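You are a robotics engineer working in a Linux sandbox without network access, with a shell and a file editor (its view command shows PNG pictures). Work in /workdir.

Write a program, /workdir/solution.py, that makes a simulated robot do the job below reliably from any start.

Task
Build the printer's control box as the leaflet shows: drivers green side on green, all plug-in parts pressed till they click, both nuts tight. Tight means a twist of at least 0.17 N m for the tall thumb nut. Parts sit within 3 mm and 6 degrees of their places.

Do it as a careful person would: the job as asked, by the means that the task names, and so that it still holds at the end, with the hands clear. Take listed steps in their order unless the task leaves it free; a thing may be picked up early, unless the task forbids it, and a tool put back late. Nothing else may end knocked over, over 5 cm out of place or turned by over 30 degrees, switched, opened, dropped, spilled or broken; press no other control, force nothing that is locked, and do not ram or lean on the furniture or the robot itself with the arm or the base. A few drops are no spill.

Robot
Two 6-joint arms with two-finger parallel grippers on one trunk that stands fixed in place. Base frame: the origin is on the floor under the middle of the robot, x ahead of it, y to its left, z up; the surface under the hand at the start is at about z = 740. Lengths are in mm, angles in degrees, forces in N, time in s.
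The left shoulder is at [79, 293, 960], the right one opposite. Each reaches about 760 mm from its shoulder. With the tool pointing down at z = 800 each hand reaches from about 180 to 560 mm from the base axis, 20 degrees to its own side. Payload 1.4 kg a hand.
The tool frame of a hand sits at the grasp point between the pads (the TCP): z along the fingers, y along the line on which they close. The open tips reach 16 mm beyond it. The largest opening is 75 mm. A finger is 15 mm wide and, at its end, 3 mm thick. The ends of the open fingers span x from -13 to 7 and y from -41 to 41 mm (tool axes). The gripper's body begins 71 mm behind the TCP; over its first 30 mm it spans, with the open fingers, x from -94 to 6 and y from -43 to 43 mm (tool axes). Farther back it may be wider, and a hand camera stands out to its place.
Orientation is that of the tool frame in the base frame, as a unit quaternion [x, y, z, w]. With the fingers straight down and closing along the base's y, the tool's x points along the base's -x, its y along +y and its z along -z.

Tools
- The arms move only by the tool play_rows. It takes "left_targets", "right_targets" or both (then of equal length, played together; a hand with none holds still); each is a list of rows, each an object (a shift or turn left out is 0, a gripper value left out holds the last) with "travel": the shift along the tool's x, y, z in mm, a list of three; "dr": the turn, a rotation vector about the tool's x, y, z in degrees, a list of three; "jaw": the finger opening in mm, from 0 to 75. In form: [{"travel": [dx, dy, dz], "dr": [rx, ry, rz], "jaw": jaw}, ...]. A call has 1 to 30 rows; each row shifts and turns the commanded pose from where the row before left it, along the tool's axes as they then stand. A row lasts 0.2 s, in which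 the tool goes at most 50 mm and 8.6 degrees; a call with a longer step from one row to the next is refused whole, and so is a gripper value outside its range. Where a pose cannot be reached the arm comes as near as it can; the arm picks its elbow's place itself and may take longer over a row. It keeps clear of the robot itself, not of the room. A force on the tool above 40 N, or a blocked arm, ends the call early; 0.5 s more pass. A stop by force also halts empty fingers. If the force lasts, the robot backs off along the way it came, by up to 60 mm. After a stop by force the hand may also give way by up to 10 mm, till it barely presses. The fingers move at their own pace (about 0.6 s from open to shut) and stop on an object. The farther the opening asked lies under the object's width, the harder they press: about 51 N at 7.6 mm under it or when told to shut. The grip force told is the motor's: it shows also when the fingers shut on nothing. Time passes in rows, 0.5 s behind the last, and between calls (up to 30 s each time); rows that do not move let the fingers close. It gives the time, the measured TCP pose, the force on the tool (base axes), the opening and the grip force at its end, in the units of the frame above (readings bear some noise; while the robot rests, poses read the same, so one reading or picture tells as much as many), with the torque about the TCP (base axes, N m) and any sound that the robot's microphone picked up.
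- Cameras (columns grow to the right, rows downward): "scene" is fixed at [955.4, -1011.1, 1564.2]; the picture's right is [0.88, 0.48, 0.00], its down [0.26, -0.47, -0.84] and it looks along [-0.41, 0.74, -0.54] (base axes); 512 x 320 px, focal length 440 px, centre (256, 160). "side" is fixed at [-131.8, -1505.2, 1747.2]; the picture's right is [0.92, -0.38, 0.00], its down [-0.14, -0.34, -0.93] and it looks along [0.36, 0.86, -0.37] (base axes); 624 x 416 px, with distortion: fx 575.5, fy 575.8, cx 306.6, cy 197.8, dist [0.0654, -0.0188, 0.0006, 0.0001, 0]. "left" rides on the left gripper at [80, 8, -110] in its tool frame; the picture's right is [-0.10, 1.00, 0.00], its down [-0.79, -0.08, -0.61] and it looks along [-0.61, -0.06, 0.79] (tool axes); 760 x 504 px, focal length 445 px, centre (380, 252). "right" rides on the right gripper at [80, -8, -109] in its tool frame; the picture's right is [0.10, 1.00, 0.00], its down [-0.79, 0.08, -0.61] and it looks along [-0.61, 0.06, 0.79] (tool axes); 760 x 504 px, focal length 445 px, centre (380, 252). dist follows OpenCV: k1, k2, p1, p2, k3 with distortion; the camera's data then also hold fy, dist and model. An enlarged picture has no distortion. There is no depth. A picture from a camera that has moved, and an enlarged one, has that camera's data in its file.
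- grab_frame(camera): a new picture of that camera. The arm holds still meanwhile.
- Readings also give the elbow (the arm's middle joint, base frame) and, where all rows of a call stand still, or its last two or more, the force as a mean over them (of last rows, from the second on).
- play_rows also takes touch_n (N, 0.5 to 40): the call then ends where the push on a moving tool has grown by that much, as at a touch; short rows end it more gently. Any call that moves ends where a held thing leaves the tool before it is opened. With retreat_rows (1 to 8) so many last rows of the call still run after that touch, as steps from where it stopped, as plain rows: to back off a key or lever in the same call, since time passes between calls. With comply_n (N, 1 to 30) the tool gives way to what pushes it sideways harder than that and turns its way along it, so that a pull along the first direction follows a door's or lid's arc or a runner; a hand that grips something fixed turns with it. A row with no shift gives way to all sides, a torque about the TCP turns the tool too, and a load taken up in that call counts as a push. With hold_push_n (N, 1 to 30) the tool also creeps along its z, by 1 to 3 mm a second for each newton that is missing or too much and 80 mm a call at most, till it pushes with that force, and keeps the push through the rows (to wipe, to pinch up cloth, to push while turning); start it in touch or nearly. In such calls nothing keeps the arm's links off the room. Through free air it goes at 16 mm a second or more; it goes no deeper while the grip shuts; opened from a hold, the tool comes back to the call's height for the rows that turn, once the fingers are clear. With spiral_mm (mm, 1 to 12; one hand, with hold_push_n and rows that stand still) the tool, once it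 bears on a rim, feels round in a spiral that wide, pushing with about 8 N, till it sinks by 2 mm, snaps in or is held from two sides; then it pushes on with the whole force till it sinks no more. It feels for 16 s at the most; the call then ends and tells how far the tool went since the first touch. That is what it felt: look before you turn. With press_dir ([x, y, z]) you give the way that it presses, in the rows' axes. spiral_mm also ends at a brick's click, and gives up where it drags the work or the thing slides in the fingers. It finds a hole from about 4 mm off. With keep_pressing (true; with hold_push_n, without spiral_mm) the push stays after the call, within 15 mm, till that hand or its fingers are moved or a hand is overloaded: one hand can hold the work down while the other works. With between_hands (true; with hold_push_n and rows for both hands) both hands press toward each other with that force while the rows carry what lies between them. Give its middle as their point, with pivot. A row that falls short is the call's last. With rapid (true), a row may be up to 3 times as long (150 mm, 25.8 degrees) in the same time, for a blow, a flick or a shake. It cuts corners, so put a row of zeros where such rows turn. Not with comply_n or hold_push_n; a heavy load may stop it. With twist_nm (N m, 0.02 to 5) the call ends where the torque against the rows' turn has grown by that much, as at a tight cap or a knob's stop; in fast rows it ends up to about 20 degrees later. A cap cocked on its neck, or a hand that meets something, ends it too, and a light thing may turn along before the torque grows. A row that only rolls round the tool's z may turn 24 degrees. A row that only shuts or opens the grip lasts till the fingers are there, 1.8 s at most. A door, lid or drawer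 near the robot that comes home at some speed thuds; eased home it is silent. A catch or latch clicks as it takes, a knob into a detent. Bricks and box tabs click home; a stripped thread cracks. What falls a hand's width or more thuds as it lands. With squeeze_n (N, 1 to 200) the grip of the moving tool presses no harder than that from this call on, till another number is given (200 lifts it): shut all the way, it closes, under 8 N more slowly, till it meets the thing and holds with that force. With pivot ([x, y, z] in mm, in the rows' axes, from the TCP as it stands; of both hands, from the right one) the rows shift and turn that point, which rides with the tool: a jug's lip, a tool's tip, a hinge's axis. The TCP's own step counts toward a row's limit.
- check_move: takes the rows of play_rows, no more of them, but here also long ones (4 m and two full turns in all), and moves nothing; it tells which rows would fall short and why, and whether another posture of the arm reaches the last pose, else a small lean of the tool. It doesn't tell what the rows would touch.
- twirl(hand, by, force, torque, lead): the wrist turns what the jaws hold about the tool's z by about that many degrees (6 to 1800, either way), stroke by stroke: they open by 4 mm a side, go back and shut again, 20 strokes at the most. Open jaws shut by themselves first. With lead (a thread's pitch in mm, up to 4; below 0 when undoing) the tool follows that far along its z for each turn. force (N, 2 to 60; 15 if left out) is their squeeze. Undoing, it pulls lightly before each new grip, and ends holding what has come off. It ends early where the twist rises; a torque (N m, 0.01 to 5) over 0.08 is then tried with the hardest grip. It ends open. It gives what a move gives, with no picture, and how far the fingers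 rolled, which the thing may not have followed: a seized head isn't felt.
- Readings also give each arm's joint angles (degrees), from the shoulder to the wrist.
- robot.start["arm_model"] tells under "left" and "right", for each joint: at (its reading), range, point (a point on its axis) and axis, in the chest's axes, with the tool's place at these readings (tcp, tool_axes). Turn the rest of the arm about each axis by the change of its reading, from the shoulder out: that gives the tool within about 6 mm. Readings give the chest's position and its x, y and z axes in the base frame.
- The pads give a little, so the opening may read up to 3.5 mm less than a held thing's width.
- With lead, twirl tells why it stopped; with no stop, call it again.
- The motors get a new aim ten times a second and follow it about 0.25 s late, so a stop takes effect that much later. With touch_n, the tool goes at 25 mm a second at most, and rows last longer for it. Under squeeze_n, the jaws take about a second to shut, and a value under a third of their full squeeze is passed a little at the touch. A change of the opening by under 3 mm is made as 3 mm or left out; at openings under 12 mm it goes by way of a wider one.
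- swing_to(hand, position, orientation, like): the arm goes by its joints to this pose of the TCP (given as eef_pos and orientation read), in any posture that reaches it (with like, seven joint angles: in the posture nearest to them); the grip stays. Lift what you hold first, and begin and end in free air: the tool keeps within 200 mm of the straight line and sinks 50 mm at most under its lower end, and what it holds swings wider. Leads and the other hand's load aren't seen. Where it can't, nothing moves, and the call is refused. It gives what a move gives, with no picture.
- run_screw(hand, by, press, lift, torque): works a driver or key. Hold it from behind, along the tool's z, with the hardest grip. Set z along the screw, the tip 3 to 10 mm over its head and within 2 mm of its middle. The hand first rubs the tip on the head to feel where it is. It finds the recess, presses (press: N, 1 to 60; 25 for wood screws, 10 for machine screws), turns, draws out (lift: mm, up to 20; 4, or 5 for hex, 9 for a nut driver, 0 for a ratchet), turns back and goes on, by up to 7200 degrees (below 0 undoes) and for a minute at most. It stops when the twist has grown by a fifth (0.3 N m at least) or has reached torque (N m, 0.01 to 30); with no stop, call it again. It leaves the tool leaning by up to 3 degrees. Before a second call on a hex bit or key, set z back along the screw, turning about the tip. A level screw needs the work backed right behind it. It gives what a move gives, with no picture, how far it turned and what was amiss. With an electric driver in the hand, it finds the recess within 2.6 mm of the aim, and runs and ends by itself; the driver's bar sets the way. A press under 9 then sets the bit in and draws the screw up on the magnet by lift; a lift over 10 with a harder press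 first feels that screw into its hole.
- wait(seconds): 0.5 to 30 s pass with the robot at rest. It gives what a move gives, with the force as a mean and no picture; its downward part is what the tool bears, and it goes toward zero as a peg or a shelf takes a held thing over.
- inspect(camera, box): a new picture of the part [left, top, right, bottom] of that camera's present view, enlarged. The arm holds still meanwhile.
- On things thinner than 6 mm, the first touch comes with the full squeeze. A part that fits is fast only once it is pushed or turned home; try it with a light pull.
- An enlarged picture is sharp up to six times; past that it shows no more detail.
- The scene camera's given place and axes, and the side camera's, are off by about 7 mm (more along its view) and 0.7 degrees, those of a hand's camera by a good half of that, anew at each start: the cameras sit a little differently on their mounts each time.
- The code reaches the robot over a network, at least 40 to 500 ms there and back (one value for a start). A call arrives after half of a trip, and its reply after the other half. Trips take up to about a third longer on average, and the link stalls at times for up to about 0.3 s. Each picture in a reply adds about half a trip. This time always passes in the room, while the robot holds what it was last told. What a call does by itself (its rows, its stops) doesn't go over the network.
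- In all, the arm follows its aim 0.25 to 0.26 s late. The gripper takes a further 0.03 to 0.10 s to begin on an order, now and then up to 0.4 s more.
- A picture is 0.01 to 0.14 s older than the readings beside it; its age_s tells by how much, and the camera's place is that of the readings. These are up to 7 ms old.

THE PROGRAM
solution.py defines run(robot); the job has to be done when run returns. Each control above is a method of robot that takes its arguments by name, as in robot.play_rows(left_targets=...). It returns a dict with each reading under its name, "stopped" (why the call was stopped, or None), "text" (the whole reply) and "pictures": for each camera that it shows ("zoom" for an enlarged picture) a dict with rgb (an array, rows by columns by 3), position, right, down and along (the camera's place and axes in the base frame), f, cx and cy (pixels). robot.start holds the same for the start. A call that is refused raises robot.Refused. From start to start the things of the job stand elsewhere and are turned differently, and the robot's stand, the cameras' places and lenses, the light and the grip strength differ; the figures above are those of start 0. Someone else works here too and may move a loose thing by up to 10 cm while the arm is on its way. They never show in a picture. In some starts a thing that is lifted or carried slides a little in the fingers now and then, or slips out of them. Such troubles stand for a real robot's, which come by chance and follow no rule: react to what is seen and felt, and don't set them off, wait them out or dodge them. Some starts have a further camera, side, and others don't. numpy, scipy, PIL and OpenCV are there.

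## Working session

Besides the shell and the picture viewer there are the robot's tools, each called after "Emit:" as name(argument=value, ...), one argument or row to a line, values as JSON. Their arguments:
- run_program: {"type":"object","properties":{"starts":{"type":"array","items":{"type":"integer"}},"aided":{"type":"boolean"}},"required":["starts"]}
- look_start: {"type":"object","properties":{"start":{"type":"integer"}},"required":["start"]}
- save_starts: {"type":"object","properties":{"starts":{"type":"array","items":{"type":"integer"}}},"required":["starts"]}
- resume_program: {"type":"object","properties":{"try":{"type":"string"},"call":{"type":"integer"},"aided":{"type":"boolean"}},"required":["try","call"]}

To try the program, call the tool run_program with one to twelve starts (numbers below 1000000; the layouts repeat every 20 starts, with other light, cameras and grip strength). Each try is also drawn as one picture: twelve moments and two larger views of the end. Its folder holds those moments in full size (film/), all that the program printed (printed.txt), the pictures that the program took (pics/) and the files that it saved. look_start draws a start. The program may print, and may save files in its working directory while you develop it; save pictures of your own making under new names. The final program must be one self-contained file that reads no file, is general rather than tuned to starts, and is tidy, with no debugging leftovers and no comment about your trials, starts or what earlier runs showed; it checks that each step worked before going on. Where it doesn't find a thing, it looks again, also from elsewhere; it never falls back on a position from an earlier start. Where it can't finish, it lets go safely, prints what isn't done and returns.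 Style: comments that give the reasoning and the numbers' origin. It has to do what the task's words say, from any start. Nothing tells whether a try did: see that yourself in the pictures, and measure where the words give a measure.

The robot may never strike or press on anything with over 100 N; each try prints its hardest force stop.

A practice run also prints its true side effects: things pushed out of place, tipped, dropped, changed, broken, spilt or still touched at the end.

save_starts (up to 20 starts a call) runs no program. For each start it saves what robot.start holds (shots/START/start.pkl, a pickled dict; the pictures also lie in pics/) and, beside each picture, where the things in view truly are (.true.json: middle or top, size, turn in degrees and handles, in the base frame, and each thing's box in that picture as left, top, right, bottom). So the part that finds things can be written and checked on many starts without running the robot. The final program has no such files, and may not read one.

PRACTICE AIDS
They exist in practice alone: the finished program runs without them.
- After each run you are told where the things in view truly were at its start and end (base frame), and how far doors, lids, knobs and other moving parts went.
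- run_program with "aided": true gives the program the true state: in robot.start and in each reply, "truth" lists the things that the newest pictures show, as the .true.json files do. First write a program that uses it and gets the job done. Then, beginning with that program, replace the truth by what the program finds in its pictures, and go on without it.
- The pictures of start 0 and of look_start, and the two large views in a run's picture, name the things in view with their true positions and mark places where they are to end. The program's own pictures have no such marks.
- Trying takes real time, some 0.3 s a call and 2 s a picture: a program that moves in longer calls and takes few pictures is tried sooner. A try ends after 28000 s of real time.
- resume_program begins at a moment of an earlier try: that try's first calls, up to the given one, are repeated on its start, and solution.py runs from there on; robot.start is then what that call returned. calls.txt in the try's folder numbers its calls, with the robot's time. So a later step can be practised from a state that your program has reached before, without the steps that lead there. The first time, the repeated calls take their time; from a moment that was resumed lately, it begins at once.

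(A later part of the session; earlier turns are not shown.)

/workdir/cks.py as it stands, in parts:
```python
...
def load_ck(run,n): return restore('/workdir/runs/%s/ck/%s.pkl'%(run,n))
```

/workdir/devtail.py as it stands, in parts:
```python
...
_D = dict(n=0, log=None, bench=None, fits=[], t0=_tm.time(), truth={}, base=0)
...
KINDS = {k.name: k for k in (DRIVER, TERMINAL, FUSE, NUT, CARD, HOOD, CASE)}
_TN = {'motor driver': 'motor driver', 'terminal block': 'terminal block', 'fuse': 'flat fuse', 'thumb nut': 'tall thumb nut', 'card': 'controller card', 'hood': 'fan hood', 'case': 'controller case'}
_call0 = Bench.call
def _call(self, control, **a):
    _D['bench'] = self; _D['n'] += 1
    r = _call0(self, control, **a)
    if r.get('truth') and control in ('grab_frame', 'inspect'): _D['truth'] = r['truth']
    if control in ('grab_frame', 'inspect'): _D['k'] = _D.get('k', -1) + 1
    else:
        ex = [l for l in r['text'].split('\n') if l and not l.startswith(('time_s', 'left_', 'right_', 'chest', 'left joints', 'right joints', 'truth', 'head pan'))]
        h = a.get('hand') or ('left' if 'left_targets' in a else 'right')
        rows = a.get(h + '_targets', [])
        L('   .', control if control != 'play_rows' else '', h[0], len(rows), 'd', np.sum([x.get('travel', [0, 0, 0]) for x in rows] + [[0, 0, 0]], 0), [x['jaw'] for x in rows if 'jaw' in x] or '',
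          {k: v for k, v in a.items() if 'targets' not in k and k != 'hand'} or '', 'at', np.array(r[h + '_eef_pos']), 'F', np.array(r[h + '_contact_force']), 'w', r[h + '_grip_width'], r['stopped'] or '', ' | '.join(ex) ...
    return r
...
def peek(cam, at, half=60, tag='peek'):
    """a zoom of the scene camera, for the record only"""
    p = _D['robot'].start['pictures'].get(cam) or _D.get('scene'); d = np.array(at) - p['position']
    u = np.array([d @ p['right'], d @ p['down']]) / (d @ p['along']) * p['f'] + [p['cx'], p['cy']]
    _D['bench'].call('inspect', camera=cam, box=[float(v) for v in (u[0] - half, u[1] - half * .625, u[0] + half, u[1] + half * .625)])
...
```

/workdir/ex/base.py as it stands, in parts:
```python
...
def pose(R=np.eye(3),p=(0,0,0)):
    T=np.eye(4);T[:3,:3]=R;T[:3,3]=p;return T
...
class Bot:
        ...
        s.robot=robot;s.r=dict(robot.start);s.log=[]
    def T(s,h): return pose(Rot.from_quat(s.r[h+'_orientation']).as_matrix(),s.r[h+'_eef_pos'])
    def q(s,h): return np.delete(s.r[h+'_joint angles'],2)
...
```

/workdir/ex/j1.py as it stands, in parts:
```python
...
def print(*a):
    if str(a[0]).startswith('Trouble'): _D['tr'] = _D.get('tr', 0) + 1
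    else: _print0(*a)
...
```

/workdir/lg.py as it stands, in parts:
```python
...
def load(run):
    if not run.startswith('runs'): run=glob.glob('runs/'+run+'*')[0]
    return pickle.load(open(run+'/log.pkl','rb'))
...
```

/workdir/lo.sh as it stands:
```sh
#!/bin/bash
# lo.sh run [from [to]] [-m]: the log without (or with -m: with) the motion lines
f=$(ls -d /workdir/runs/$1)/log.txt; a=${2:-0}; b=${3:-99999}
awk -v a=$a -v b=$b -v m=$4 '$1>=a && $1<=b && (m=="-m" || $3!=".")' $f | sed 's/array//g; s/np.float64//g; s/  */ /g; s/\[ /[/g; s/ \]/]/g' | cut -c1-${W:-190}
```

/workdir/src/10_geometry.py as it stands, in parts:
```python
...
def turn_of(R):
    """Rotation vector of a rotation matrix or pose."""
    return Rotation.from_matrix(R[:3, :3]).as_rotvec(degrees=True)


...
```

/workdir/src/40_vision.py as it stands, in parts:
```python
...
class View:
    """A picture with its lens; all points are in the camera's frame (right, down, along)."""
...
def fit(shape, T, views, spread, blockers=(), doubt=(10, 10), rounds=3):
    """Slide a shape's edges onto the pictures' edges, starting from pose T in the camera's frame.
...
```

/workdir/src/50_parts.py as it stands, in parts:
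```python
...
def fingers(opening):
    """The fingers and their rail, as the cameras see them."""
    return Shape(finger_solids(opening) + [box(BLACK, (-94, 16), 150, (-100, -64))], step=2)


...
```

```bash
cd /workdir; for s in 0 1 2 3 4 5 6 8; do echo "=== $s"; ./lo.sh 022_start$s | grep -E "TROUBLE|SKIP|checkpoint.*(done|staged|surveyed)" | sed 's/== checkpoint [0-9]*//; s/TROUBLE/T/; s/motor driver/drv/; s/terminal block/term/; s/the //g' | cut -c1-70 | awk '{k=$0; sub(/^ *[0-9]+ +[0-9]+ /,"",k); if(k==p){n++}else{if(n)printf " x%d",n+1; printf " |%s",$0; n=0}; p=k} END{print ""}'; done
```

```text
=== 0
 | 99 245  surveyed | 124 295  staged | 185 394  done 1 | 253 509  done 2 | 320 618  done 3 | 400 750  done 4 | 422 786 T drv slipped in right hand | 508 928  done 5 | 568 1021  done 6 | 581 1049 T something is in way beside fuse | 591 1066 T left hand does not get to fuse | 606 1085 T fuse slipped in left hand | 640 1148 T right hand was stopped: stopped in row 2 (left hand): held | 768 1346  done 7 | 789 1381 T hood slipped in left hand | 834 1452  done 8 | 859 1507 T thumb nut has turned in left hand | 873 1548 T thumb nut is not where it was x4 | 922 1686 T thumb nut has slid in left hand | 934 1721 T thumb nut is not where it was x3 | 970 1819 T thumb nut has slid in left hand | 986 1866 T thumb nut is not where it was
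=== 1
 | 113 307  surveyed | 138 359  staged | 150 400 T right hand does not get to card | 166 431 T something is in way beside card | 224 538  done 1 | 238 574 T something is in way beside drv x8 | 325 740 T drv is turned otherwise than it seemed | 336 759 T something is in way beside drv | 347 790 T drv is not where it was | 366 840 T something is in way beside drv x3 | 392 897 SKIP Trouble('gave up after 14 tries')  | 393 901  done 2 | 404 921 T something is in way beside drv x3 | 435 990 T drv is not where it was | 453 1036 T something is in way beside drv x4 | 499 1123 T drv is not where it was x2 | 528 1191 T something is in way beside drv | 534 1216 T drv is not where it was x2 | 562 1286 T something is in way beside drv | 562 1286 SKIP Trouble('gave up after 14 tries')  | 563 1291  done 3 | 572 1314 T drv is not where it was | 589 1348 T something is in way beside drv x4 | 632 1435 T drv is not where it was | 700 1574  done 4 | 709 1598 T drv is not where it was | 737 1672 T left hand was stopped: stopped in row 30 (left hand): arm  | 744 1692 T right hand was stopped: stopped in row 23 (right hand): fo | 767 1743 T left hand was stopped: stopped in row 6 (left hand): force | 771 1750 T left hand was stopped: stopped in row 4 (left hand): force | 821 1853  done 5 | 827 1879 T term is turned otherwise than it seemed | 836 1892 T something is in way beside term x9 | 918 2049 T right hand does not get to term | 929 2073 T something is in way beside term | 932 2080 T right hand does not get to term x2 | 935 2091 SKIP Trouble('gave up after 14 tries')  | 936 2095  done 6 | 945 2124 T fuse is not where it was |1008 2262 T something is in way beside fuse x13 |1140 2480 SKIP Trouble('gave up after 14 tries')  |1141 2486  done 7 |1198 2582 T hood does not sit in its place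 |1204 2594 T case is not where it was
=== 2
 | 68 189  surveyed | 91 248  staged | 140 333  done 1 | 170 413 T right hand does not get to drv x7 | 296 819 T drv is not where it was x4 | 411 1059  done 2 | 519 1234  done 3 | 593 1386  done 4 | 656 1524  done 5 | 707 1626  done 6 | 786 1786 T fuse has turned in left hand | 799 1815 T fuse is not where it was x2 | 828 1868 T fuse has turned in left hand | 841 1898 T fuse is not where it was | 859 1930 T fuse has turned in left hand | 871 1963 T fuse is not where it was x5 | 945 2121 T fuse has slid in left hand | 967 2162 T fuse has turned in left hand | 972 2181 T fuse has slid in left hand | 972 2181 SKIP Trouble('gave up after 14 tries')  | 981 2218  done 7 |1038 2315 T hood does not sit in its place
=== 3
 | 123 319  surveyed | 148 385  staged | 193 476  done 1 | 204 503 T something is in way beside drv | 281 639  done 2 | 347 762  done 3 | 440 933  done 4 | 527 1093  done 5 | 549 1138 T term has slid in right hand | 600 1226  done 6 | 699 1413  done 7 | 757 1518  done 8 | 956 1999  done 9
=== 4
 | 72 174  surveyed | 122 267  staged | 180 349  done 1 | 188 373 T drv is not where it was | 263 481  done 2 | 327 583  done 3 | 390 689  done 4 | 458 804  done 5 | 472 834 T something is in way beside term x6 | 539 931 T right hand does not get to term | 551 944 T something is in way beside term | 559 956 T term is not where it was | 576 980 T something is in way beside term x2 | 593 1006 T term is not where it was | 601 1025 T right hand does not get to term | 614 1044 T something is in way beside term | 614 1044 SKIP Trouble('gave up after 14 tries')  | 615 1048  done 6 | 702 1190  done 7 | 763 1268  done 8 | 977 1718  done 9
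=== 5
 | 99 293  surveyed | 132 363  staged | 178 469 T card slipped in right hand | 235 564  done 1 | 301 689  done 2 | 373 826  done 3 | 433 940  done 4 | 442 966 T drv is not where it was | 513 1095  done 5 | 581 1227  done 6 | 671 1407  done 7 | 722 1500  done 8 | 739 1541 T thumb nut slipped in left hand
=== 6
 | 91 228  surveyed | 115 282  staged | 169 377  done 1 | 243 519  done 2 | 313 640  done 3 | 374 753  done 4 | 435 866  done 5 | 509 988  done 6 | 529 1034 T fuse slipped in left hand | 563 1092 T fuse is not where it was x3 | 673 1284  done 7 | 717 1355  done 8 | 952 1864  done 9
=== 8
 | 95 246  surveyed | 117 290  staged | 168 376  done 1 | 240 486  done 2 | 263 536 T drv does not show in right hand | 345 683  done 3 | 415 800  done 4 | 482 913  done 5 | 490 938 T term is turned otherwise than it seemed | 551 1024  done 6 | 557 1050 T fuse is turned otherwise than it seemed | 658 1198  done 7 | 703 1270  done 8 | 909 1687  done 9
```

```bash
cd /workdir && W=420 ./lo.sh 022_start1 0 113 | grep -E "calibrate"; W=150 ./lo.sh 022_start1 0 113 | grep identify | head -24;  W=200 ./lo.sh 022_start1 224 250 -m
```

```text
 42 100 calibrate [0.7 3.1 1.8 1.2 2.9 1.4 4.7 5.5 3.7 4. 1.4 1.5] [(([-0.9, 0.9, 0.3, -1.1, -1. , -0.2]), ([-0.1, -0.2, 3.1])), (([-0.6, 0.1, 0.9, -1.6, -0.3, -1.9]), ([-1.7, 1.2, 8.4]))]
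 3 2 identify l card OK [533.8 -80. 766.] q0.60 a0.93 n534 low -2 vs truth [1.9 2.6 -2.] yaw -171/-170 tilt 8/8
 6 10 identify l card OK [538.9 -100.8 766.] q0.61 a0.95 n597 low 3 vs truth [1.6 2.2 3.1] yaw -171/-170 tilt 8/8
 9 16 identify l card OK [551.2 -83.7 766.] q0.59 a0.78 n675 low -5 vs truth [-0.1 3.1 -5.4] yaw -171/-170 tilt 8/8
 12 26 identify l card OK [540.3 -88.3 766.] q0.60 a0.92 n638 low 5 vs truth [3.5 -1.1 3.9] yaw -171/-170 tilt 8/8
 15 32 identify l card OK [553.9 -79.7 766.] q0.56 a0.86 n640 low 4 vs truth [3.3 -0.6 3.] yaw -171/-170 tilt 8/8
 18 38 identify l card OK [560.1 -77.7 766.] q0.54 a0.88 n661 low 1 vs truth [-1. -1.7 0.5] yaw -171/-170 tilt 8/8
 21 44 identify l card OK [550.7 -97.4 766.] q0.64 a0.95 n658 low 8 vs truth [2.3 -1.6 7.4] yaw -171/-170 tilt 8/8
 27 64 identify r card OK [548.4 -92.8 766.] q0.62 a0.91 n673 low -11 vs truth [-2. -2.7 -11.9] yaw -171/-170 tilt 7/8
 30 72 identify r card OK [543.7 -115. 766.] q0.51 a0.81 n670 low -9 vs truth [-3.6 14. -7.4] yaw -172/-170 tilt 10/8
 33 78 identify r card OK [535.6 -116. 766.] q0.50 a0.81 n640 low -11 vs truth [1.5 13. -9.3] yaw -172/-170 tilt 9/8
 36 85 identify r card OK [532.6 -94.8 766.] q0.60 a0.93 n605 low -7 vs truth [12.5 3.1 -6.9] yaw -172/-170 tilt 8/8
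 39 93 identify r card OK [547.5 -107.4 766.] q0.60 a0.94 n658 low -17 vs truth [9. 0.1 -15.] yaw -172/-170 tilt 10/8
 42 100 identify r card OK [528.2 -110.5 766.] q0.46 a0.53 n688 low -15 vs truth [3.5 -4.2 -13.7] yaw -172/-170 tilt 9/8
 46 112 identify l case BAD [415.3 640.6 766.] q0.16 a0.90 n618 low -10 vs truth [-124.7 202.3 -8.2] yaw 23/83 tilt 0/0
 47 112 identify l case BAD [424.9 269.4 766.] q0.16 a0.91 n621 low -5 vs truth [-123.6 206.8 -3.9] yaw 24/83 tilt 0/0
 48 112 identify l case BAD [451.7 333. 766.] q0.15 a0.91 n614 low -5 vs truth [-127.2 203.9 -3.9] yaw 28/83 tilt 0/0
 49 112 identify l hood OK [438.6 526.3 766.] q0.37 a0.96 n424 low -3 vs truth [0.3 -0.5 -6.3] yaw -49/131 tilt 1/0
 50 112 identify l terminal block BAD [234.9 190.6 751.2] q0.08 a0.41 n231 low 0 vs truth [-336.2 496.8 10.7] yaw 44/-15 tilt 142/90
 51 112 identify l terminal block BAD [239.3 335. 751.2] q0.12 a0.51 n251 low -5 vs truth [-330.8 648.4 6.6] yaw -102/-15 tilt 127/90
 52 112 identify l terminal block BAD [207.7 301.8 751.2] q0.08 a0.47 n222 low -5 vs truth [-360.8 611.3 5.3] yaw 51/-15 tilt 153/90
 53 112 identify l terminal block BAD [240.7 278.6 751.2] q0.11 a0.37 n231 low -5 vs truth [-331.4 593. 4.7] yaw -86/-15 tilt 136/90
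 54 112 identify l terminal block BAD [168.1 246.8 751.2] q0.06 a0.29 n236 low -6 vs truth [-402.9 555.3 4.2] yaw -99/-15 tilt 109/90
 55 112 identify l terminal block BAD [433.2 649. 751.2] q0.07 a0.00 n230 low -5 vs truth [-138.2 954.6 2.2] yaw -142/-15 tilt 87/90
 56 112 identify l terminal block BAD [241.7 393.2 751.2] q0.10 a0.21 n243 low -0 vs truth [-331.2 700.6 7.9] yaw -37/-15 tilt 96/90
 224 538 measure l card OK q0.63 a0.87 n678 moved(tool) [-0.6 -0.5 -1.2] [0.1 -0. -0.1] vs truth [1.4 0.4 -4.4] yaw 68/68 tilt 1/0 
 224 538 sits card 0.5 0.1 [-0.4 0.3 0.2] [0. 0.1 0.]
 224 538 == checkpoint 224 done 1
 224 538 pick motor driver 10.2 right [419. -223. 745.4] w20 pad[-0.5 -0. 0.1] a+105
 225 551 . l 28 d [196.7 -15.6 -251.6] at [252. 440.7 975.8] F [-1.4 -0.4 -0.4] w 28.1 
 226 555 . r 14 d [-216.9 209.6 155.9] at [432.3 -215.7 797.9] F [1.4 0.4 0.4] w 25.6 
 227 556 . r 2 d [-1.9 -1.9 -0.8] at [436.3 -216.8 797.4] F [-1.3 -0.4 0.2] w 25.6 
 228 557 . r 2 d [1.9 -0.1 -0.7] at [435.8 -217.8 797.6] F [-0.1 -0.5 0.7] w 25.6 
 229 557 measure r motor driver OK q0.47 a0.91 n692 moved(tool) [3.1 0.6 0.3] [-0.6 -4.5 -0.] vs truth [-0.2 -1. -8.4] yaw -165/-168 tilt 100/96 v0.30
 230 563 . r 3 d [6.8 1. 20.6] at [425.4 -220.3 776.9] F [0.7 -0.3 0.1] w 25.6 
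 231 564 . r 2 d [-0.4 1.5 -1.5] at [425.3 -219.4 778.4] F [1.6 0.9 -0.4] w 25.6 
 232 564 measure r motor driver OK q0.53 a0.91 n659 moved(tool) [-0.5 0.5 -1.3] [-0.1 3.7 -0.3] vs truth [0.3 -0.5 -7.1] yaw -161/-168 tilt 96/96 v0.46
 233 567 . r 2 d [-2.5 1.3 14.] at [428.5 -217.2 765.2] F [-0.8 0. 1.2] w 25.6 
 234 568 . r 2 d [2.2 -0.4 1.3] at [425.3 -218.4 763.9] F [2.4 -0.3 1.1] w 25.6 
 235 568 measure r motor driver OK q0.50 a0.91 n703 moved(tool) [1.5 -0.4 0.5] [0.2 0.6 0.1] vs truth [-1.1 -1.1 -7.4] yaw -163/-168 tilt 95/96 v0.62
 236 570 . r 2 d [0.2 -0. 5.1] at [424.8 -217.7 762.9] F [-1.4 0.1 5.7] w 25.6 
 237 572 . r 2 d [0. -0.8 4.] at [425.1 -218.4 762.1] F [0.9 0.9 10.6] w 25.6 
 238 574 . r 5 d [1.1 -0.3 -45.1] at [430.7 -217. 798.] F [0.4 -0.1 -0.3] w 25.6 
 238 574 TROUBLE something is in the way beside the motor driver
 238 574 pick motor driver 10.8 right [504.9 -239. 746.3] w20 pad[-0.5 -0. -0.] a+90
 239 577 . r 9 d [-52.1 -40.1 -7.2] at [505.6 -235.1 805.1] F [0.8 -0.5 -0.2] w 25.6 
 240 578 . r 2 d [0.3 0.5 5.4] at [505.2 -235. 799.3] F [-1.1 0.3 1.4] w 25.6 
 241 578 measure r motor driver OK q0.58 a0.94 n665 moved(tool) [1.2 1.3 -5.2] [-0.1 -1.2 -0.1] vs truth [2.8 -0.7 -6.7] yaw -147/-147 tilt 96/96 v0.30
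 242 583 . r 2 d [1.3 1.4 15.5] at [502.2 -234.3 781.4] F [0.5 0.9 -0.3] w 25.6 
 243 584 . r 2 d [-2.3 -0.8 -2.1] at [506.3 -232.7 784.2] F [1.4 -0.1 0.2] w 25.6 
 244 584 measure r motor driver OK q0.51 a0.94 n666 moved(tool) [-1. 1.2 -0.4] [0.1 -0.1 -0.1] vs truth [2.9 0.7 -6.1] yaw -148/-147 tilt 96/96 v0.44
 245 587 . r 2 d [1.2 1. 14.9] at [504.6 -232.4 771.3] F [0. -1.1 0.1] w 25.6 
 246 588 . r 2 d [-1.4 -0. 2.2] at [506.1 -231.3 768.9] F [-1.9 -0.3 -0.3] w 25.6 
 247 588 measure r motor driver OK q0.51 a0.94 n660 moved(tool) [0.2 1.3 0.6] [-0. 0.2 -0.2] vs truth [2.2 1.7 -6.8] yaw -147/-147 tilt 96/96 v0.59
 248 590 . r 2 d [0.2 1.1 5.3] at [505.7 -231.4 765.6] F [-1.5 0. 6.3] w 25.6 
 249 592 . r 2 d [-0.5 1. 2.] at [505.7 -231.3 765.2] F [-1.8 -0.6 8.5] w 25.6 
 250 594 . r 5 d [1. 0.1 -45.2] at [502.4 -232.8 800.7] F [0.5 0.1 -0.7] w 25.6 
 250 594 TROUBLE something is in the way beside the motor driver
 250 594 pick motor driver 10.8 right [434.6 -311.4 745.1] w20 pad[-0.5 0. -0.] a+90
```

```bash
cd /workdir && cat cks.py off.py; cat src/40_vision.py | sed -n 1,335p
```

```text
from dev import *
exec(open('/workdir/devtail.py').read().replace("open('log.txt', 'w')","open('/tmp/log.txt','w')").replace("'fits.pkl'","'/tmp/fits.pkl'").replace("'fits","'/tmp/fits"))
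_D['robot']=None
def load_ck(run,n): return restore('/workdir/runs/%s/ck/%s.pkl'%(run,n))
"""Offline access to the fits that a run made."""
from dev import *
import json
KINDS = {k.name: k for k in (DRIVER, TERMINAL, FUSE, NUT, CARD, HOOD, CASE)}
def shape_of(n): return KINDS[n].shape if isinstance(n,str) else fingers(n[1])
def records(run):
    run=glob.glob('/workdir/runs/'+run)[0];out=[]
    with open(run+'/fits.pkl','rb') as f:
        while True:
            try: fn,r=pickle.load(f)
            except EOFError: break
            r.update(fn=fn,run=run,n=r['views'][0]['n']);out.append(r)
    return out
_idx={}
def picture(run,m):
    if run not in _idx:
        _idx[run]=[(json.load(open(f)),f[:-5]+'.png') for f in sorted(glob.glob(run+'/pics/*.json'),key=lambda f:int(f.split('/')[-1].split('_')[0])) if 'true' not in f and '/000_' not in f]
    j,f=min((_idx[run][i] for i in (m['k'],m['k']+1,m['k']+2) if i<len(_idx[run])),key=lambda e:round(abs(e[0]['f']-m['f'])+abs(e[0]['cx']-m['cx'])+abs(e[0]['cy']-m['cy'])))
    m['eye']=camT(j)
    return dict(rgb=cv2.imread(f)[...,::-1].copy(),f=m['f'],cx=m['cx'],cy=m['cy'])
def views(r):
    vs=[]
    for m in r['views']:
        p=picture(r['run'],m);v=View(p,m['white']);v.rgb=p['rgb'];vs.append(v)
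    return vs
def blockers(r): return [(shape_of(n),P) for n,P in r['blockers']]
def redo(r):
    vs=views(r);k=KINDS[r['shape']]
    if r['fn']=='track': F=track(k.shape,r['T'],vs,blockers(r),r['reach'],r['doubt'])
    elif r['fn']=='recognise': F=recognise(k,vs[0],r['place'],r['up'],blockers(r))
    else: F=recognise_case(vs[0],r['back'],blockers(r))
    return F,vs
def show(r,F,vs,bl=None):
    im=np.uint8(np.clip(vs[0].levels[0],0,255));o=Outline(KINDS[r['shape']].shape,F.T,vs[0],blockers(r),3000)
    for u in vs[0].pixel(carry(F.T,o.points)): cv2.circle(im,(int((u[0]-.5)*16),int((u[1]-.5)*16)),18,(255,0,255),-1,cv2.LINE_AA,4)
    cv2.putText(im,'%d q%.2f a%.2f'%(r['n'],F.quality,F.agreement),(5,24),0,.8,(255,255,0),2,cv2.LINE_AA);return im


# ---------------------------------------------------------------------------
# Pictures and the fitting of shapes to them
# ---------------------------------------------------------------------------

# Hue, its tolerance and the least saturation of the parts' colours, as the hand cameras show them.
HUES = {BLUE: (218, 20, 0.50), PURPLE: (272, 26, 0.24), GREEN: (138, 30, 0.30), TEAL: (178, 18, 0.3),
        ORANGE: (22, 11, 0.55), RED: (5, 19, 0.3), GOLD: (44, 13, 0.38)}
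# Black and grey tell less than a bright colour does, since shadows and the table look like them.
TELLING = np.float32([1] * BLACK + [0.3, 0.3, 0, 0])
# Card, hood and case have a larger radius than this, the other parts a smaller one.
LARGE = 50


def ramp(value, low, high):
    return np.clip((value - low) / (high - low), 0, 1)


def colour_scores(rgb):
    """How well (0 to 1) each pixel fits each of the colours; the last axis counts the colours."""
    flat = np.float32(rgb).reshape(-1, 1, 3)
    hue, _, value = cv2.cvtColor(flat / 255, cv2.COLOR_RGB2HSV).reshape(-1, 3).T
    value = value * 255
    # The constant keeps the grain of dark pixels from passing for colour.
    strength = (value - flat.reshape(-1, 3).min(1)) / (value + 8)
    scores = np.ones((len(hue), 11), np.float32)
    for colour, (middle, width, least) in HUES.items():
        off = np.abs((hue - middle + 180) % 360 - 180)
        scores[:, colour] = ramp(off, 1.3 * width, 0.7 * width) * ramp(strength, 0.65 * least, 1.1 * least)
    scores[:, GREY] = ramp(strength, 0.42, 0.22)
    scores[:, BLACK] = np.maximum(scores[:, GREY], ramp(value, 40, 20)) * ramp(value, 150, 70)
    # The card's board and the hood's top may mirror the lamp, which bleaches them.
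    scores[:, GLARE] = 0.7 * ramp(value, 130, 180) * ramp(strength, 0.4, 0.3) * (1 - scores[:, GREEN:TEAL + 1].max(1))
    return scores.reshape(*np.shape(rgb)[:-1], 11)


def white_of(rgb):
    """A camera's colour cast, from the nearly grey pixels (table, boards, walls) of one of its pictures."""
    pixels = np.float32(rgb[::4, ::4]).reshape(-1, 3)
    pixels = pixels[(pixels.min(1) > 0.7 * pixels.max(1)) & (pixels.max(1) > 50) & (pixels.max(1) < 245)]
    return np.median(pixels / pixels.mean(1, keepdims=True), axis=0) if len(pixels) else np.ones(3)


class View:
    """A picture with its lens; all points are in the camera's frame (right, down, along)."""

    def __init__(self, picture, white):
        self.f, self.centre = picture['f'], np.array([picture['cx'], picture['cy']])
        rgb = np.float32(picture['rgb']) / np.float32(white)
        # An enlarged picture may lie all in shade; brighten it.
        gain = np.clip(170 / np.percentile(rgb[::8, ::8].max(2), 85), 1, 2.2)
        self.levels = [cv2.GaussianBlur(rgb * np.float32(gain), (0, 0), 0.7)]
        for _ in range(4):
            self.levels.append(cv2.pyrDown(self.levels[-1]))
        self.size = np.array(picture['rgb'].shape[1::-1])

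    def pixel(self, points):
        points = np.asarray(points)
        return points[..., :2] / np.maximum(points[..., 2:], 1) * self.f + self.centre

    def ray(self, pixels):
        flat = (np.asarray(pixels, float) - self.centre) / self.f
        return np.concatenate([flat, np.ones_like(flat[..., :1])], -1)

    def holds(self, pixels, margin=3):
        return ((pixels > margin) & (pixels < self.size - margin)).all(-1)

    def colours(self, pixels, spacing=1.0):
        """Colours on a grid of pixels, smoothed to suit the grid's spacing."""
        level = int(np.clip(np.log2(max(spacing, 1)) + 0.3, 0, 4))
        grid = np.float32((pixels - 0.5) / 2 ** level)
        return cv2.remap(self.levels[level], grid, None, cv2.INTER_LINEAR, borderMode=cv2.BORDER_REPLICATE)


def hidden(points, blockers):
    """Which points (camera frame) lie behind one of the blockers, a list of (shape, pose)."""
    behind = np.zeros(len(points), bool)
    for shape, T in blockers:
        back = inv(T)
        behind |= shape.cast(back[:3, 3], points @ back[:3, :3].T)[0] < 1
    return behind


class Outline:
    """The edges of a shape that one view should show, and the search for them in it."""

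    REACH = 10

    def __init__(self, shape, T, view, blockers, most=900):
        ids, one, other, brighter = shape.edges(inv(T)[:3, 3], max(1 / view.f, 1 / 1200))
        points = carry(T, shape.points[ids])
        keep = np.flatnonzero(view.holds(view.pixel(points)) & (points[:, 2] > 20))
        keep = keep[::len(keep) // most + 1]
        keep = keep[~hidden(points[keep], blockers)]
        self.view, self.one, self.other, self.brighter = view, one[keep], other[keep], brighter[keep]
        ids, self.large = ids[keep], shape.radius > LARGE
        self.points, self.tangents, self.weights = shape.points[ids], shape.tangents[ids], shape.weights[ids]

    def search(self, T, spread):
        """Each point's offset to its best edge (pixels), that edge's worth, and d(offset)/d(point)."""
        view, k = self.view, self.REACH
        points = carry(T, self.points)
        across = np.cross(points, self.tangents @ T[:3, :3].T)
        across /= norm(across[:, :2], axis=1, keepdims=True) + 1e-9
        spacing = max(1.0, spread / 3.5)
        steps = np.arange(-k - 2, k + 3) * spacing
        rgb = view.colours(view.pixel(points)[:, None] + across[:, None, :2] * steps[:, None], spacing)
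        # Square roots even out the contrast of lit and shaded places.
        root = np.sqrt(rgb + 4)
        change = root[:, 3:-1] - root[:, 1:-3]
        contrast = norm(change, axis=2)
        scores, rows = colour_scores(rgb), np.arange(len(points))
        worth = contrast / (contrast + 0.8) * np.where(change.sum(2) * self.brighter[:, None] < 0, 0.15, 1)
        for own, across_it, part in ((self.one, self.other, slice(0, -4)), (self.other, self.one, slice(4, None))):
            fits = scores[rows, part, own] + scores[:, part, GLARE] * (self.large & np.isin(own, (GREEN, TEAL)))[:, None]
            # The background may be anything but the bright colour that borders on it.
            stands_out = (own == UNKNOWN) & (across_it < BLACK)
            fits[stands_out] = 1 - scores[rows, part, across_it][stands_out]
            worth *= 0.15 + 0.85 * fits
        crest = np.zeros(contrast.shape, bool)
        crest[:, 1:-1] = (contrast[:, 1:-1] >= contrast[:, :-2]) & (contrast[:, 1:-1] > contrast[:, 2:])
        worth *= crest
        best = (worth * np.exp(-0.5 * (steps[2:-2] / spread) ** 2)).argmax(1).clip(1, 2 * k - 1)
        a, b, c = (contrast[rows, best + i] for i in (-1, 0, 1))
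        offset = (best - k + np.clip((c - a) / (4 * b - 2 * a - 2 * c + 1e-6), -0.5, 0.5)) * spacing
        return offset, worth[rows, best] * self.weights, across * view.f / points[:, 2:]


class Fit:
    """A fitted pose. quality is the mean worth of the shape's edges there, count their number,
    agreement the share of its area that has the right colour."""

    def __init__(self, T, quality, count):
        self.T, self.quality, self.count, self.agreement = T, quality, count, 0

    @property
    def score(self):
        return self.quality + self.agreement


def fit(shape, T, views, spread, blockers=(), doubt=(10, 10), rounds=3):
    """Slide a shape's edges onto the pictures' edges, starting from pose T in the camera's frame.

    spread is how far (mm) the edges are looked for at first; it halves down to a pixel or two.
    doubt (mm, degrees; one number each, or three each in the shape's axes) ties the pose to T
    where the pictures say little.
    """
    start = T
    stiffness = 1 / np.r_[np.ones(3) * doubt[0], np.radians(np.ones(3) * doubt[1])] ** 2
    finest = 1.5 * norm(carry(T, shape.middle)) / max(view.f for view in views)
    stages = np.geomspace(max(spread, finest), finest, 2 + int(np.log2(max(spread / finest, 1))))
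    seen_at = None
    for reach in stages:
        if seen_at is None or max(gap(T, seen_at)) > 2:
            outlines = [o for o in (Outline(shape, T, view, blockers) for view in views) if len(o.points)]
            seen_at = T
        if not outlines:
            return Fit(start, 0, 0)
        for _ in range(rounds):
            rows, offsets, weights, scales = [], [], [], []
            for outline in outlines:
                distance = max(np.median(carry(T, outline.points)[:, 2]), 20)
                pixels = max(reach * outline.view.f / distance, 1.5)
                offset, worth, slope = outline.search(T, pixels)
                slope = slope @ T[:3, :3]
                rows.append(np.c_[slope, np.cross(outline.points - shape.middle, slope)])
                offsets.append(offset)
                weights.append(worth)
                scales.append(np.full(len(offset), pixels))
            J, offset, worth, scale = (np.concatenate(a) for a in (rows, offsets, weights, scales))
            away = np.r_[carry(inv(T) @ start, shape.middle) - shape.middle, np.radians(turn_of(inv(T) @ start))]
            step = np.zeros(6)
            for _ in range(3):
                # Neighbouring points err alike, so about five of them count as one.
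                w = 0.2 * worth / scale ** 2 / (1 + (2 * (offset - J @ step) / scale) ** 2)
                step = np.linalg.solve((J.T * w) @ J + np.diag(stiffness), (J.T * w) @ offset + stiffness * away)
            T = T @ shift(shape.middle + step[:3]) @ spin(np.degrees(step[3:])) @ shift(-shape.middle)
    total = sum(outline.weights.sum() for outline in outlines)
    return Fit(T, (worth * np.exp(-0.5 * (offset / scale) ** 2)).sum() / total, total)


def overlay(shape, T, view, blockers=(), reach=0, cells=64):
    """Lay the shape's colours over the picture and slide them, by up to reach (mm), to where they agree best.

    Returns the pose there, and the share of the area that agrees, less colour that spills over.
    """
    pixels, middle = view.pixel(carry(T, shape.corners)), carry(T, shape.middle)
    margin = 0.15 * np.ptp(pixels, axis=0).max()
    low, high = np.maximum(pixels.min(0) - margin, 1), np.minimum(pixels.max(0) + margin, view.size - 1)
    if (high - low).min() < 16 or middle[2] < 20:
        return T, 0.0
    cell = np.sqrt(np.prod(high - low)) / cells
    n = int(reach * view.f / middle[2] / cell)
    grid = np.stack(np.meshgrid(*(a + cell * np.arange(-n, (b - a) // cell + 1 + n) for a, b in zip(low, high))), -1)
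    scores = colour_scores(view.colours(grid, cell / 2))
    inner = grid[n:grid.shape[0] - n, n:grid.shape[1] - n]
    rays = view.ray(inner).reshape(-1, 3)
    depth, face = shape.cast(inv(T)[:3, 3], rays @ T[:3, :3])
    free = ~hidden(rays * np.minimum(depth, middle[2])[:, None], blockers)
    paint = np.eye(11, dtype=np.float32)[shape.colours[face]] * free[:, None] * TELLING
    total = max(paint.sum(), 1)
    paint[:, GLARE] = (paint[:, GREEN] + paint[:, TEAL]) * (shape.radius > LARGE)
    paint[free & (face < 0), max(sorted({*shape.colours} & {*range(BLACK)}), key=paint.sum(0).item)] = -0.5
    paint = paint.reshape(*inner.shape[:2], 11)
    match = sum(cv2.matchTemplate(scores[..., c], paint[..., c], cv2.TM_CCORR) for c in {*shape.colours, GLARE}) / total
    slides = np.stack(np.meshgrid(*[np.arange(-n, n + 1)] * 2), -1).reshape(-1, 2)
    best = (match.ravel() - 0.03 * norm(slides, axis=1) / max(n, 1)).argmax()
    return shift([*slides[best] * cell * middle[2] / view.f, 0]) @ T, max(match.ravel()[best], 0)


def best_fit(shape, starts, views, blockers=(), doubt=(15, 15), spread=None):
    """The best of the fits from several starting poses, by edges and colours together."""
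    fits = [fit(shape, T, views, spread or max(1.5, 0.04 * shape.radius), blockers, doubt) for T in starts]
    for found in fits:
        found.agreement = overlay(shape, found.T, views[0], blockers)[1]
    return max(fits, key=lambda found: found.score, default=Fit(np.eye(4), 0, 0))


def retilt(shape, found, views, blockers, doubt=(15, 15)):
    """A small part looks much alike tilted one way or the other, so try tilts all round the line of sight;
    or, if it is in doubt by 8 degrees or more about one axis only, about that."""
    middle, free = carry(found.T, shape.middle), np.ones(3) * doubt[1] >= 8
    axes = [side * axis for axis in found.T[:3, :3].T[free] for side in (1, -1)]
    if free.all():
        axes = [align(Z, middle) @ turn(degrees * Z) @ X for degrees in range(0, 360, 60)]
    starts = [shift(middle) @ spin(degrees * axis) @ shift(-middle) @ found.T for degrees in (18, 36) for axis in axes]
    other = best_fit(shape, starts, views, blockers, doubt if not free.all() else (15, 15))
    return other if other.score > found.score + (0.03 if free.all() else 0.08) else found


def sweep(shape, T, view, blockers, reach, count=4):
    """A large shape has many edges side by side, and a fit may catch on the wrong ones. So try every shift up
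    to reach (mm), at some distances and turns; return the poses with the most edges on the picture's."""
    outline = Outline(shape, T, view, blockers, 400)
    if not len(outline.points):
        return []
    middle = carry(T, outline.points.mean(0))
    cell = 0.7 * view.f / middle[2]
    n = int(reach / 0.7) + 1
    grid = np.stack(np.meshgrid(*(np.arange(size // cell) * cell for size in view.size)), -1)
    root = np.sqrt(view.colours(grid, cell) + 4)
    dx, dy = (cv2.Sobel(root, -1, *order) / 4 for order in ((1, 0), (0, 1)))
    maps = []
    for a in np.arange(8) * np.pi / 8:
        contrast = norm(np.cos(a) * dx + np.sin(a) * dy, axis=2)
        line = np.zeros((3, 3), np.uint8)
        line[1 + round(np.sin(a)), 1 + round(np.cos(a))] = line[1 - round(np.sin(a)), 1 - round(np.cos(a))] = 1
        worth = contrast / (contrast + 0.8) * (contrast >= cv2.dilate(contrast, line))
        maps.append(np.pad(cv2.GaussianBlur(worth, (0, 0), 1), n))
    windows = np.lib.stride_tricks.sliding_window_view(np.array(maps), (2 * n + 1,) * 2, (1, 2))
    across = np.cross(carry(T, outline.points), outline.tangents @ T[:3, :3].T)
    ways = np.int32(np.round(np.arctan2(across[:, 1], across[:, 0]) * 8 / np.pi)) % 8
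    found, steps = [], int(reach / 2.6)
    for farther, yaw in itertools.product(np.arange(-steps, steps + 1) * 1.5, np.arange(-2.4, 2.5, 0.6)):
        P = shift(middle + farther * unit(middle)) @ spin(yaw * T[:3, 2]) @ shift(-middle) @ T
        u, v = np.clip(np.int32(np.round(view.pixel(carry(P, outline.points)) / cell)), 0, np.array(grid.shape[1::-1]) - 1).T
        score = np.tensordot(outline.weights, windows[ways, v, u], 1)
        for peak in np.flatnonzero((score == cv2.dilate(score, np.ones((5, 5)))) & (score > 0.9 * score.max())):
            row, column = divmod(peak, 2 * n + 1)
            found.append((score[row, column], shift([0.7 * (column - n), 0.7 * (row - n), 0]) @ P))
    best = []
    for _, P in sorted(found, key=lambda item: -item[0]):
        if len(best) < count and all(max(gap(P, other)) > 2.5 for other in best):
            best.append(P)
    return best


def track(shape, T, views, blockers, reach, doubt):
    """Find a shape that is within reach (mm) of pose T and turned about as there."""
    if shape.radius < LARGE:
        slid = overlay(shape, T, views[0], blockers, reach)[0]
        found = best_fit(shape, [slid] if gap(slid, T)[0] < 0.7 else [slid, T], views, blockers, doubt)
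        return retilt(shape, found, views, blockers, doubt)
    starts = sweep(shape, T, views[0], blockers, reach) + [fit(shape, T, views, 4, blockers, doubt).T]
    return best_fit(shape, starts, views, blockers, doubt, spread=1.2)


def sphere(n):
    """n directions spread evenly (a Fibonacci spiral)."""
    i = np.arange(n)
    z = 1 - (2 * i + 1) / n
    a = i * np.pi * (3 - np.sqrt(5))
    return np.c_[np.sqrt(1 - z * z) * np.cos(a), np.sqrt(1 - z * z) * np.sin(a), z]


class Templates:
    """Coarse colour maps of a shape from 240 sides (13 degrees apart), to find it in any attitude."""

    CELLS, SLIDE = 28, 7
    SIDES = [align(d, Z) for d in sphere(240)]

    def __init__(self, shape, rolls=24):
        self.shape, self.rolls, self.maps = shape, np.arange(rolls) * 360 / rolls, {}
        self.cell = 2 * shape.radius / self.CELLS
        self.colours = sorted(set(shape.colours) - {GREY, UNKNOWN})

    def side(self, i):
        if i not in self.maps:
            far, R = 12 * self.shape.radius, self.SIDES[i]
            ticks = (np.arange(2 * self.CELLS) + 0.5 - self.CELLS) * self.cell / 2
            rays = np.stack(np.broadcast_arrays(ticks, ticks[:, None], far), -1).reshape(-1, 3)
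            colour = self.shape.colours[self.shape.cast(self.shape.middle - far * R[2], rays @ R)[1]]
            fine = (colour == np.array(self.colours)[:, None]) * TELLING[self.colours, None]
            self.maps[i] = np.float32(fine.reshape(-1, self.CELLS, 2, self.CELLS, 2).mean((2, 4)).ravel())
        return self.maps[i]

    def guesses(self, view, place, allowed=None, count=8):
        """The most likely poses near place (camera frame), as (score, pose), best first.

        allowed tells from a stack of rotations which of them can be.
        """
        ticks = (np.arange(self.CELLS + 2 * self.SLIDE) + 0.5 - self.CELLS / 2 - self.SLIDE) * self.cell
        flat = np.stack(np.broadcast_arrays(ticks, ticks[:, None], 0), -1)
        found = []
        for roll in self.rolls:
            axes = align(Z, place) @ turn(Z * roll)
            turns = axes @ np.array(self.SIDES)
            sides = np.flatnonzero(allowed(turns)) if allowed else np.arange(len(turns))
            if not len(sides):
                continue
            pixels = view.pixel(place + flat @ axes.T)
            scores = colour_scores(view.colours(pixels, self.cell * view.f / norm(place)))[..., self.colours]
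            scores = (scores - 0.4) * view.holds(pixels, 0)[..., None]
            windows = np.lib.stride_tricks.sliding_window_view(scores, (self.CELLS,) * 2, (0, 1))
            match = windows.reshape((2 * self.SLIDE + 1) ** 2, -1) @ np.array([self.side(i) for i in sides]).T
            for k in np.argsort(-match.max(0))[:12]:
                row, column = divmod(match[:, k].argmax(), 2 * self.SLIDE + 1)
                middle = place + axes @ [column - self.SLIDE, row - self.SLIDE, 0] * self.cell
                found.append((match[:, k].max(), pose(turns[sides[k]], middle) @ shift(-self.shape.middle)))
        best = []
        for score, T in sorted(found, key=lambda item: -item[0]):
            if len(best) < count and all(gap(T, other)[1] > 24 for _, other in best):
                best.append((score, T))
        return best
```

```bash
cd /workdir && cat src/20_arm.py; ls runs/022_start1 runs/022_start1/pics | head -40 | tr '\n' ' '
```

```text
# ---------------------------------------------------------------------------
# Kinematics
# ---------------------------------------------------------------------------

TABLE = 740
DOWN = np.diag([-1.0, 1.0, -1.0])
# The arms stand on a plate. This is its upper front edge (x, z), with the margin that check_move shows.
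PLATE = 160, 885
# Between them rises a mast; the hands and wrists keep this far from the base's axis.
MAST = 150


class Arm:
    """One arm, with the lengths and ranges of robot.start["arm_model"]; side is 1 (left) or -1.

    The readings miss the true pose by some degrees. That is taken as an offset in each joint
    and a shift of the arm's foot, which calibrate() finds from pictures.
    """

    SHOULDER, UPPER, FORE, KINK, WRIST = 20, 264, 245, 60, 74
    TOOL = np.array([44, 0, 166.3])
    # The elbow stays 10 degrees short of straight and the fifth joint 10 short of its ends,
    # since the tool is hard to steer there. The first joint keeps the arm ahead of the mast.
    LOW = np.array([-85, -88, 24, -88, 12, -118])
    HIGH = np.array([78, 118, 175, 88, 168, 118])
    # The outermost points of the gripper's body, camera and wrist.
    HULL = np.array([[x, side * y, z] for side in (1, -1) for x, y, z in (
        (-94, 43, -65), (6, 43, -71), (98, 23, -100), (-74, 30, -190), (-14, 30, -190))])

    def __init__(self, side):
        self.side, self.foot = side, np.array([60, 300 * side, 960.0])
        self.offsets, self.foot_shift = np.zeros(6), np.zeros(3)

    def forward(self, q):
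        """The pose that is read at these joint angles."""
        R, at = np.eye(3), self.foot
        for vector, link in ((-self.side * q[0] * Z, self.SHOULDER * X), (q[1] * Y, self.UPPER * Z),
                             ((q[2] - 90) * Y, self.FORE * X + self.KINK * Z), (q[3] * Y, self.WRIST * X)):
            R = R @ turn(vector)
            at = at + R @ link
        R = R @ turn(self.side * (q[4] - 90) * Z) @ turn(-self.side * q[5] * X) @ turn(90 * Y)
        return pose(R, at + R @ self.TOOL)

    def inverse(self, T):
        """Joint angles for a read pose, or a stack of them; beyond reach the elbow comes out straight."""
        wrist = T[..., :3, 3] - T[..., :3, :3] @ self.TOOL - self.foot
        swing = np.arctan2(wrist[..., 1], wrist[..., 0])
        out = np.stack([np.cos(swing), np.sin(swing), 0 * swing], -1)
        y, z = (((v * out).sum(-1), (v * np.cross(Z, out)).sum(-1), v[..., 2])
                for v in (T[..., :3, 1], T[..., :3, 2]))
        yaw = np.arcsin(np.clip(z[1], -1, 1))
        pitch = (np.arctan2(-z[2], z[0]) + np.pi / 2) % (2 * np.pi) - np.pi / 2
        cos, sin = np.cos(pitch), np.sin(pitch)
        roll = np.arctan2(sin * y[0] + cos * y[2], np.cos(yaw) * y[1] - np.sin(yaw) * (cos * y[0] - sin * y[2]))
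        far = (wrist * out).sum(-1) - self.SHOULDER - self.WRIST * cos
        high = wrist[..., 2] + self.WRIST * sin
        a, b, c = self.UPPER, np.hypot(self.FORE, self.KINK), np.hypot(far, high)
        lean = np.arctan2(far, high) - np.arccos(np.clip((a * a + c * c - b * b) / (2 * a * c), -1, 1))
        bend = np.arccos(np.clip((c * c - a * a - b * b) / (2 * a * b), -1, 1)) + np.arctan2(self.KINK, self.FORE)
        return np.degrees(np.stack([-self.side * swing, lean, bend, pitch - lean - bend + np.pi / 2,
                                    np.pi / 2 + self.side * yaw, -self.side * roll], -1))

    def true_pose(self, q):
        return shift(self.foot_shift) @ self.forward(q + self.offsets)

    def joints(self, T):
        """The joint readings at which the tool truly has pose T."""
        return self.inverse(shift(-self.foot_shift) @ T) - self.offsets

    def nearest(self, T):
        return np.clip(self.joints(T), self.LOW - [0, 0, 6, 0, 6, 0], self.HIGH + [0, 0, 0, 0, 6, 0])

    def room(self, T):
        """How many degrees the tightest joint has left at this true pose; below 0 it is out of reach.
        A degree is worth about 3 mm, and so the room before the plate and the mast counts too."""
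        q, hull = self.joints(T), carry_each(T, self.HULL)
        stand = np.minimum((hull[..., ::2] - PLATE).max(-1), norm(hull[..., :2], axis=-1) - MAST).min(-1)
        return np.minimum(np.minimum(q - self.LOW, self.HIGH - q).min(-1), 6 + stand / 3)


def calibrate(sightings):
    """Fit both arms' errors to sightings (arm, joints, pose in the tool's frame) of one resting thing.

    Returns how far (mm) each sighting then lies from the others.
    """
    arms = list(dict.fromkeys(arm for arm, _, _ in sightings))
    arm, q, seen = sightings[0]
    start = arm.true_pose(q) @ seen

    def misses(x):
        thing, rows, doubts = start @ shift(x[:3]) @ spin(x[3:6]), [], []
        for arm, values in zip(arms, x[6:].reshape(-1, 9)):
            arm.offsets, arm.foot_shift = values[:6], values[6:]
            # The light wrist joints err most, and with the tool down the TCP is read within some mm.
            plain = pose(DOWN, arm.foot + [350, -100 * arm.side, -160])
            doubts += [arm.offsets / [1, 1, 1, 4, 4, 4], (arm.true_pose(arm.inverse(plain)) - plain)[:3, 3] / 4]
        for arm, q, seen in sightings:
            off = inv(thing) @ arm.true_pose(q) @ seen
            rows.append(np.r_[off[:3, 3] / 1.2, turn_of(off) / 0.4])
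        return np.concatenate(rows + doubts)

    x = least_squares(misses, np.zeros(6 + 9 * len(arms))).x
    x = least_squares(misses, x, loss='cauchy', f_scale=2).x
    return 1.2 * norm(misses(x)[:6 * len(sightings)].reshape(-1, 6)[:, :3], axis=1)
runs/022_start1: calls.txt ck film film.png fits fits.pkl log.txt pics printed.txt solution.py  runs/022_start1/pics: 000_left.json 000_left.png 000_right.json 000_right.png 000_scene.json 000_scene.png 000_side.json 000_side.png 002_left.json 002_left.png 003_zoom.json 003_zoom.png 006_left.json 006_left.png 007_zoom.json 007_zoom.png 010_left.json 010_left.png 011_zoom.json 011_zoom.png 014_left.json 014_left.png 015_zoom.json 015_zoom.png 018_left.json 018_left.png 019_zoom.json 
```

```bash
cd /workdir && export OMP_NUM_THREADS=1 && cat > mt.py <<'E'
from cks import *
import json,sys
for s in (0,1,2,3,4,5,6,8):
    run='022_start%d'%s
    n=min(int(f.split('/')[-1][:-4]) for f in glob.glob('runs/%s/ck/*.pkl'%run))
    job=load_ck(run,n)
    st=pickle.load(open('shots/%d/start.pkl'%s,'rb'))
    for h in job.bench.hands:
        p=st['pictures'][h.name];R=pose(Rotation.from_quat(st[h.name+'_orientation']).as_matrix(),st[h.name+'_eef_pos'])
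        m0=inv(R)@pose(Rotation.from_matrix(np.c_[p['right'],p['down'],p['along']]).as_matrix(),p['position'])
        D=h.mount@inv(m0)
        out=[]
        for f in sorted(glob.glob('runs/%s/pics/*_%s.png'%(run,h.name)))[1:8]:
            j=json.load(open(f[:-4]+'.json'));_D['k']=0
            v=View(dict(rgb=cv2.imread(f)[...,::-1].copy(),f=p['f'],cx=p['cx'],cy=p['cy']),h.white)
            t=fit(fingers(75),inv(m0),[v],8,doubt=(4,.4));out.append('%s%.2f'%(inv(m0@t.T)[:3,3],t.quality))
        print(s,h.name[0],'f%.0f'%p['f'],D[:3,3],turn_of(D),' '.join(out[:4]).replace('  ',' ').replace('[ ','['))
E
python mt.py; cat runs/022_start1/pics/002_left.json; for s in 0 1 2 3 4 5 6 8; do for h in l r; do grep "measure $h .* OK" runs/022_start$s/log.txt | grep -E "driver|terminal" | sed 's/.*vs truth \[\([^]]*\)\].*/\1/' | awk -v s=$s$h 'NF==3 && $1*$1+$2*$2<100{x+=$1;y+=$2;z+=$3;n++} END{if(n)printf "%s %.1f %.1f %.1f | ",s,x/n,y/n,z/n}'; done; done
```

```text
{"position": [288.1, 137.9, 1069.2], "right": [0.093, 0.9382, -0.3335], "down": [0.7865, 0.1361, 0.6024], "along": [0.6106, -0.3183, -0.7251], "f": 445.3, "cx": 380.0, "cy": 252.0, "age_s": 0.033}0l -0.1 2.5 -1.6 | 0r 0.7 1.2 0.9 | 1l 3.3 0.7 -4.0 | 1r -0.3 -0.7 -6.4 | 2l 0.7 -3.2 -1.4 | 2r 2.6 -5.2 0.7 | 3l 1.3 -3.7 -2.3 | 3r 1.0 -1.5 -0.7 | 4l 1.0 -0.0 -0.6 | 4r 1.2 -1.8 -3.4 | 5l 0.5 -2.0 -1.8 | 5r -0.0 -2.6 -0.4 | 6l 2.5 0.0 -0.2 | 6r 0.8 -1.9 -3.0 | 8l 1.3 0.5 -0.6 | 8r -1.0 -1.3 0.3 | Traceback (most recent call last):
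  File "/workdir/mt.py", line 14, in <module>
    j=json.load(open(f[:-4]+'.json'));_D['k']=0
                                      ^^
NameError: name '_D' is not defined. Did you mean: 'D'?
```

```bash
cd /workdir && export OMP_NUM_THREADS=1 && sed -i 's/^from cks import \*/from cks import *\nfrom cks import _D/' mt.py && python mt.py
```

```text
0 l f445 [-0.1 -0.8  1.5] [-0.2 -0.1  0.1] [-1. -1.3 4. ]0.39 [-0.1 -0.8 1.2]0.43 [-0.1 -0.8 1.5]0.45 [-0.5 -1.1 2.4]0.41
0 r f445 [ 2.9 -0.8  3.6] [-0.1  0.1  0.1] [2.8 -0.8 3.4]0.34 [2.8 -0.8 3.9]0.39 [2.8 -0.7 3.7]0.38 [2.9 -0.8 3.7]0.43
1 l f445 [ 0.8 -0.5  2.2] [ 0.   0.1 -0. ] [0.7 -0.4 2.4]0.41 [0.8 -0.5 2.1]0.43 [0.8 -0.5 2.1]0.37 [0.8 -0.5 2.3]0.43
1 r f445 [ 6.1 -3.6 -0.3] [-0.  0. -0.] [4.4 -1.2 -0.9]0.27 [6.3 -3.9 -0. ]0.23 [7.6 -3.6 -3.4]0.30 [6. -3.7 1.1]0.26
2 l f445 [-4.7  0.2  0.1] [-0.  -0.1  0. ] [-5.3 -0.2 1.8]0.38 [-4.7 0.2 -0.1]0.38 [-4.7 0.2 -0.1]0.39 [-4.7 0.2 0.4]0.40
2 r f445 [ 5.7  3.5 -0.5] [-0.1 -0.   0.1] [4.7 3.9 2.9]0.27 [5.9 3.5 -1.2]0.38 [5.5 3.5 0.1]0.35 [5.5 3.1 0.1]0.34
3 l f445 [ 0.1 -0.   3.8] [-0.1  0.1 -0.1] [0.1 0.1 2.9]0.44 [0.3 0. 2.7]0.43 [0.3 -0.  2.7]0.45 [0.5 -0.  2. ]0.39
3 r f445 [-1.7 -2.6  8.5] [ 0.4 -0.  -0.1] [0.5 -1.8 2.4]0.29 [-1. -2.3 5.3]0.30 [-1. -2.3 5.9]0.35 [-1.3 -2.4 7. ]0.40
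4 l f445 [ 6.8 -0.   0.7] [-0.  0. -0.] [6. -0.6 2.9]0.36 [6.9 -0.1 0.6]0.40 [6.8 0. 0.7]0.40 [6.9 -0.  0.3]0.36
4 r f445 [-1.8  0.6  1.1] [ 0.  -0.1 -0. ] [-1.8 0.7 1. ]0.41 [-1.8 0.6 1.1]0.43 [-1.8 0.6 1.3]0.43 [-1.8 0.6 1.3]0.45
5 l f445 [0.4 0.9 0.3] [-0. -0. -0.] [-0.7 0.4 3.5]0.32 [0.4 0.9 0.1]0.39 [0.4 0.8 0.3]0.42 [0.2 0.8 1.3]0.39
5 r f445 [ 0.5 -1.4  5.2] [-0.2  0.   0.2] [0.5 -1.4 5.2]0.37 [0.5 -1.5 4.9]0.38 [0.5 -1.3 5.1]0.35 [0.3 -1.3 6. ]0.44
6 l f445 [0.5 0.6 0.3] [ 0.  0. -0.] [-0.3 -0.1 3.2]0.34 [0.5 0.5 0.2]0.38 [0.6 0.5 -0. ]0.36 [0.6 0.5 0.3]0.39
6 r f445 [ 3.9 -1.2  0. ] [ 0.1 -0.  -0. ] [3.9 -1.2 0.2]0.38 [4. -1.2 -0.1]0.36 [4. -1.2 -0.1]0.38 [3.9 -1.1 0.3]0.41
8 l f445 [-9.  -1.3  1.3] [ 0.1 -0.1 -0.1] [-9.1 -1.2 1.2]0.46 [-9. -1.3 1.1]0.48 [-9. -1.3 0.7]0.46 [-9.1 -1.3 1.6]0.46
8 r f445 [-0.7  1.4  5.7] [-0.  -0.1 -0. ] [-0.7 1.3 5.6]0.37 [-0.8 1.4 5.6]0.34 [-0.8 1.4 6.1]0.40 [-1.1 1.4 7.3]0.47
```

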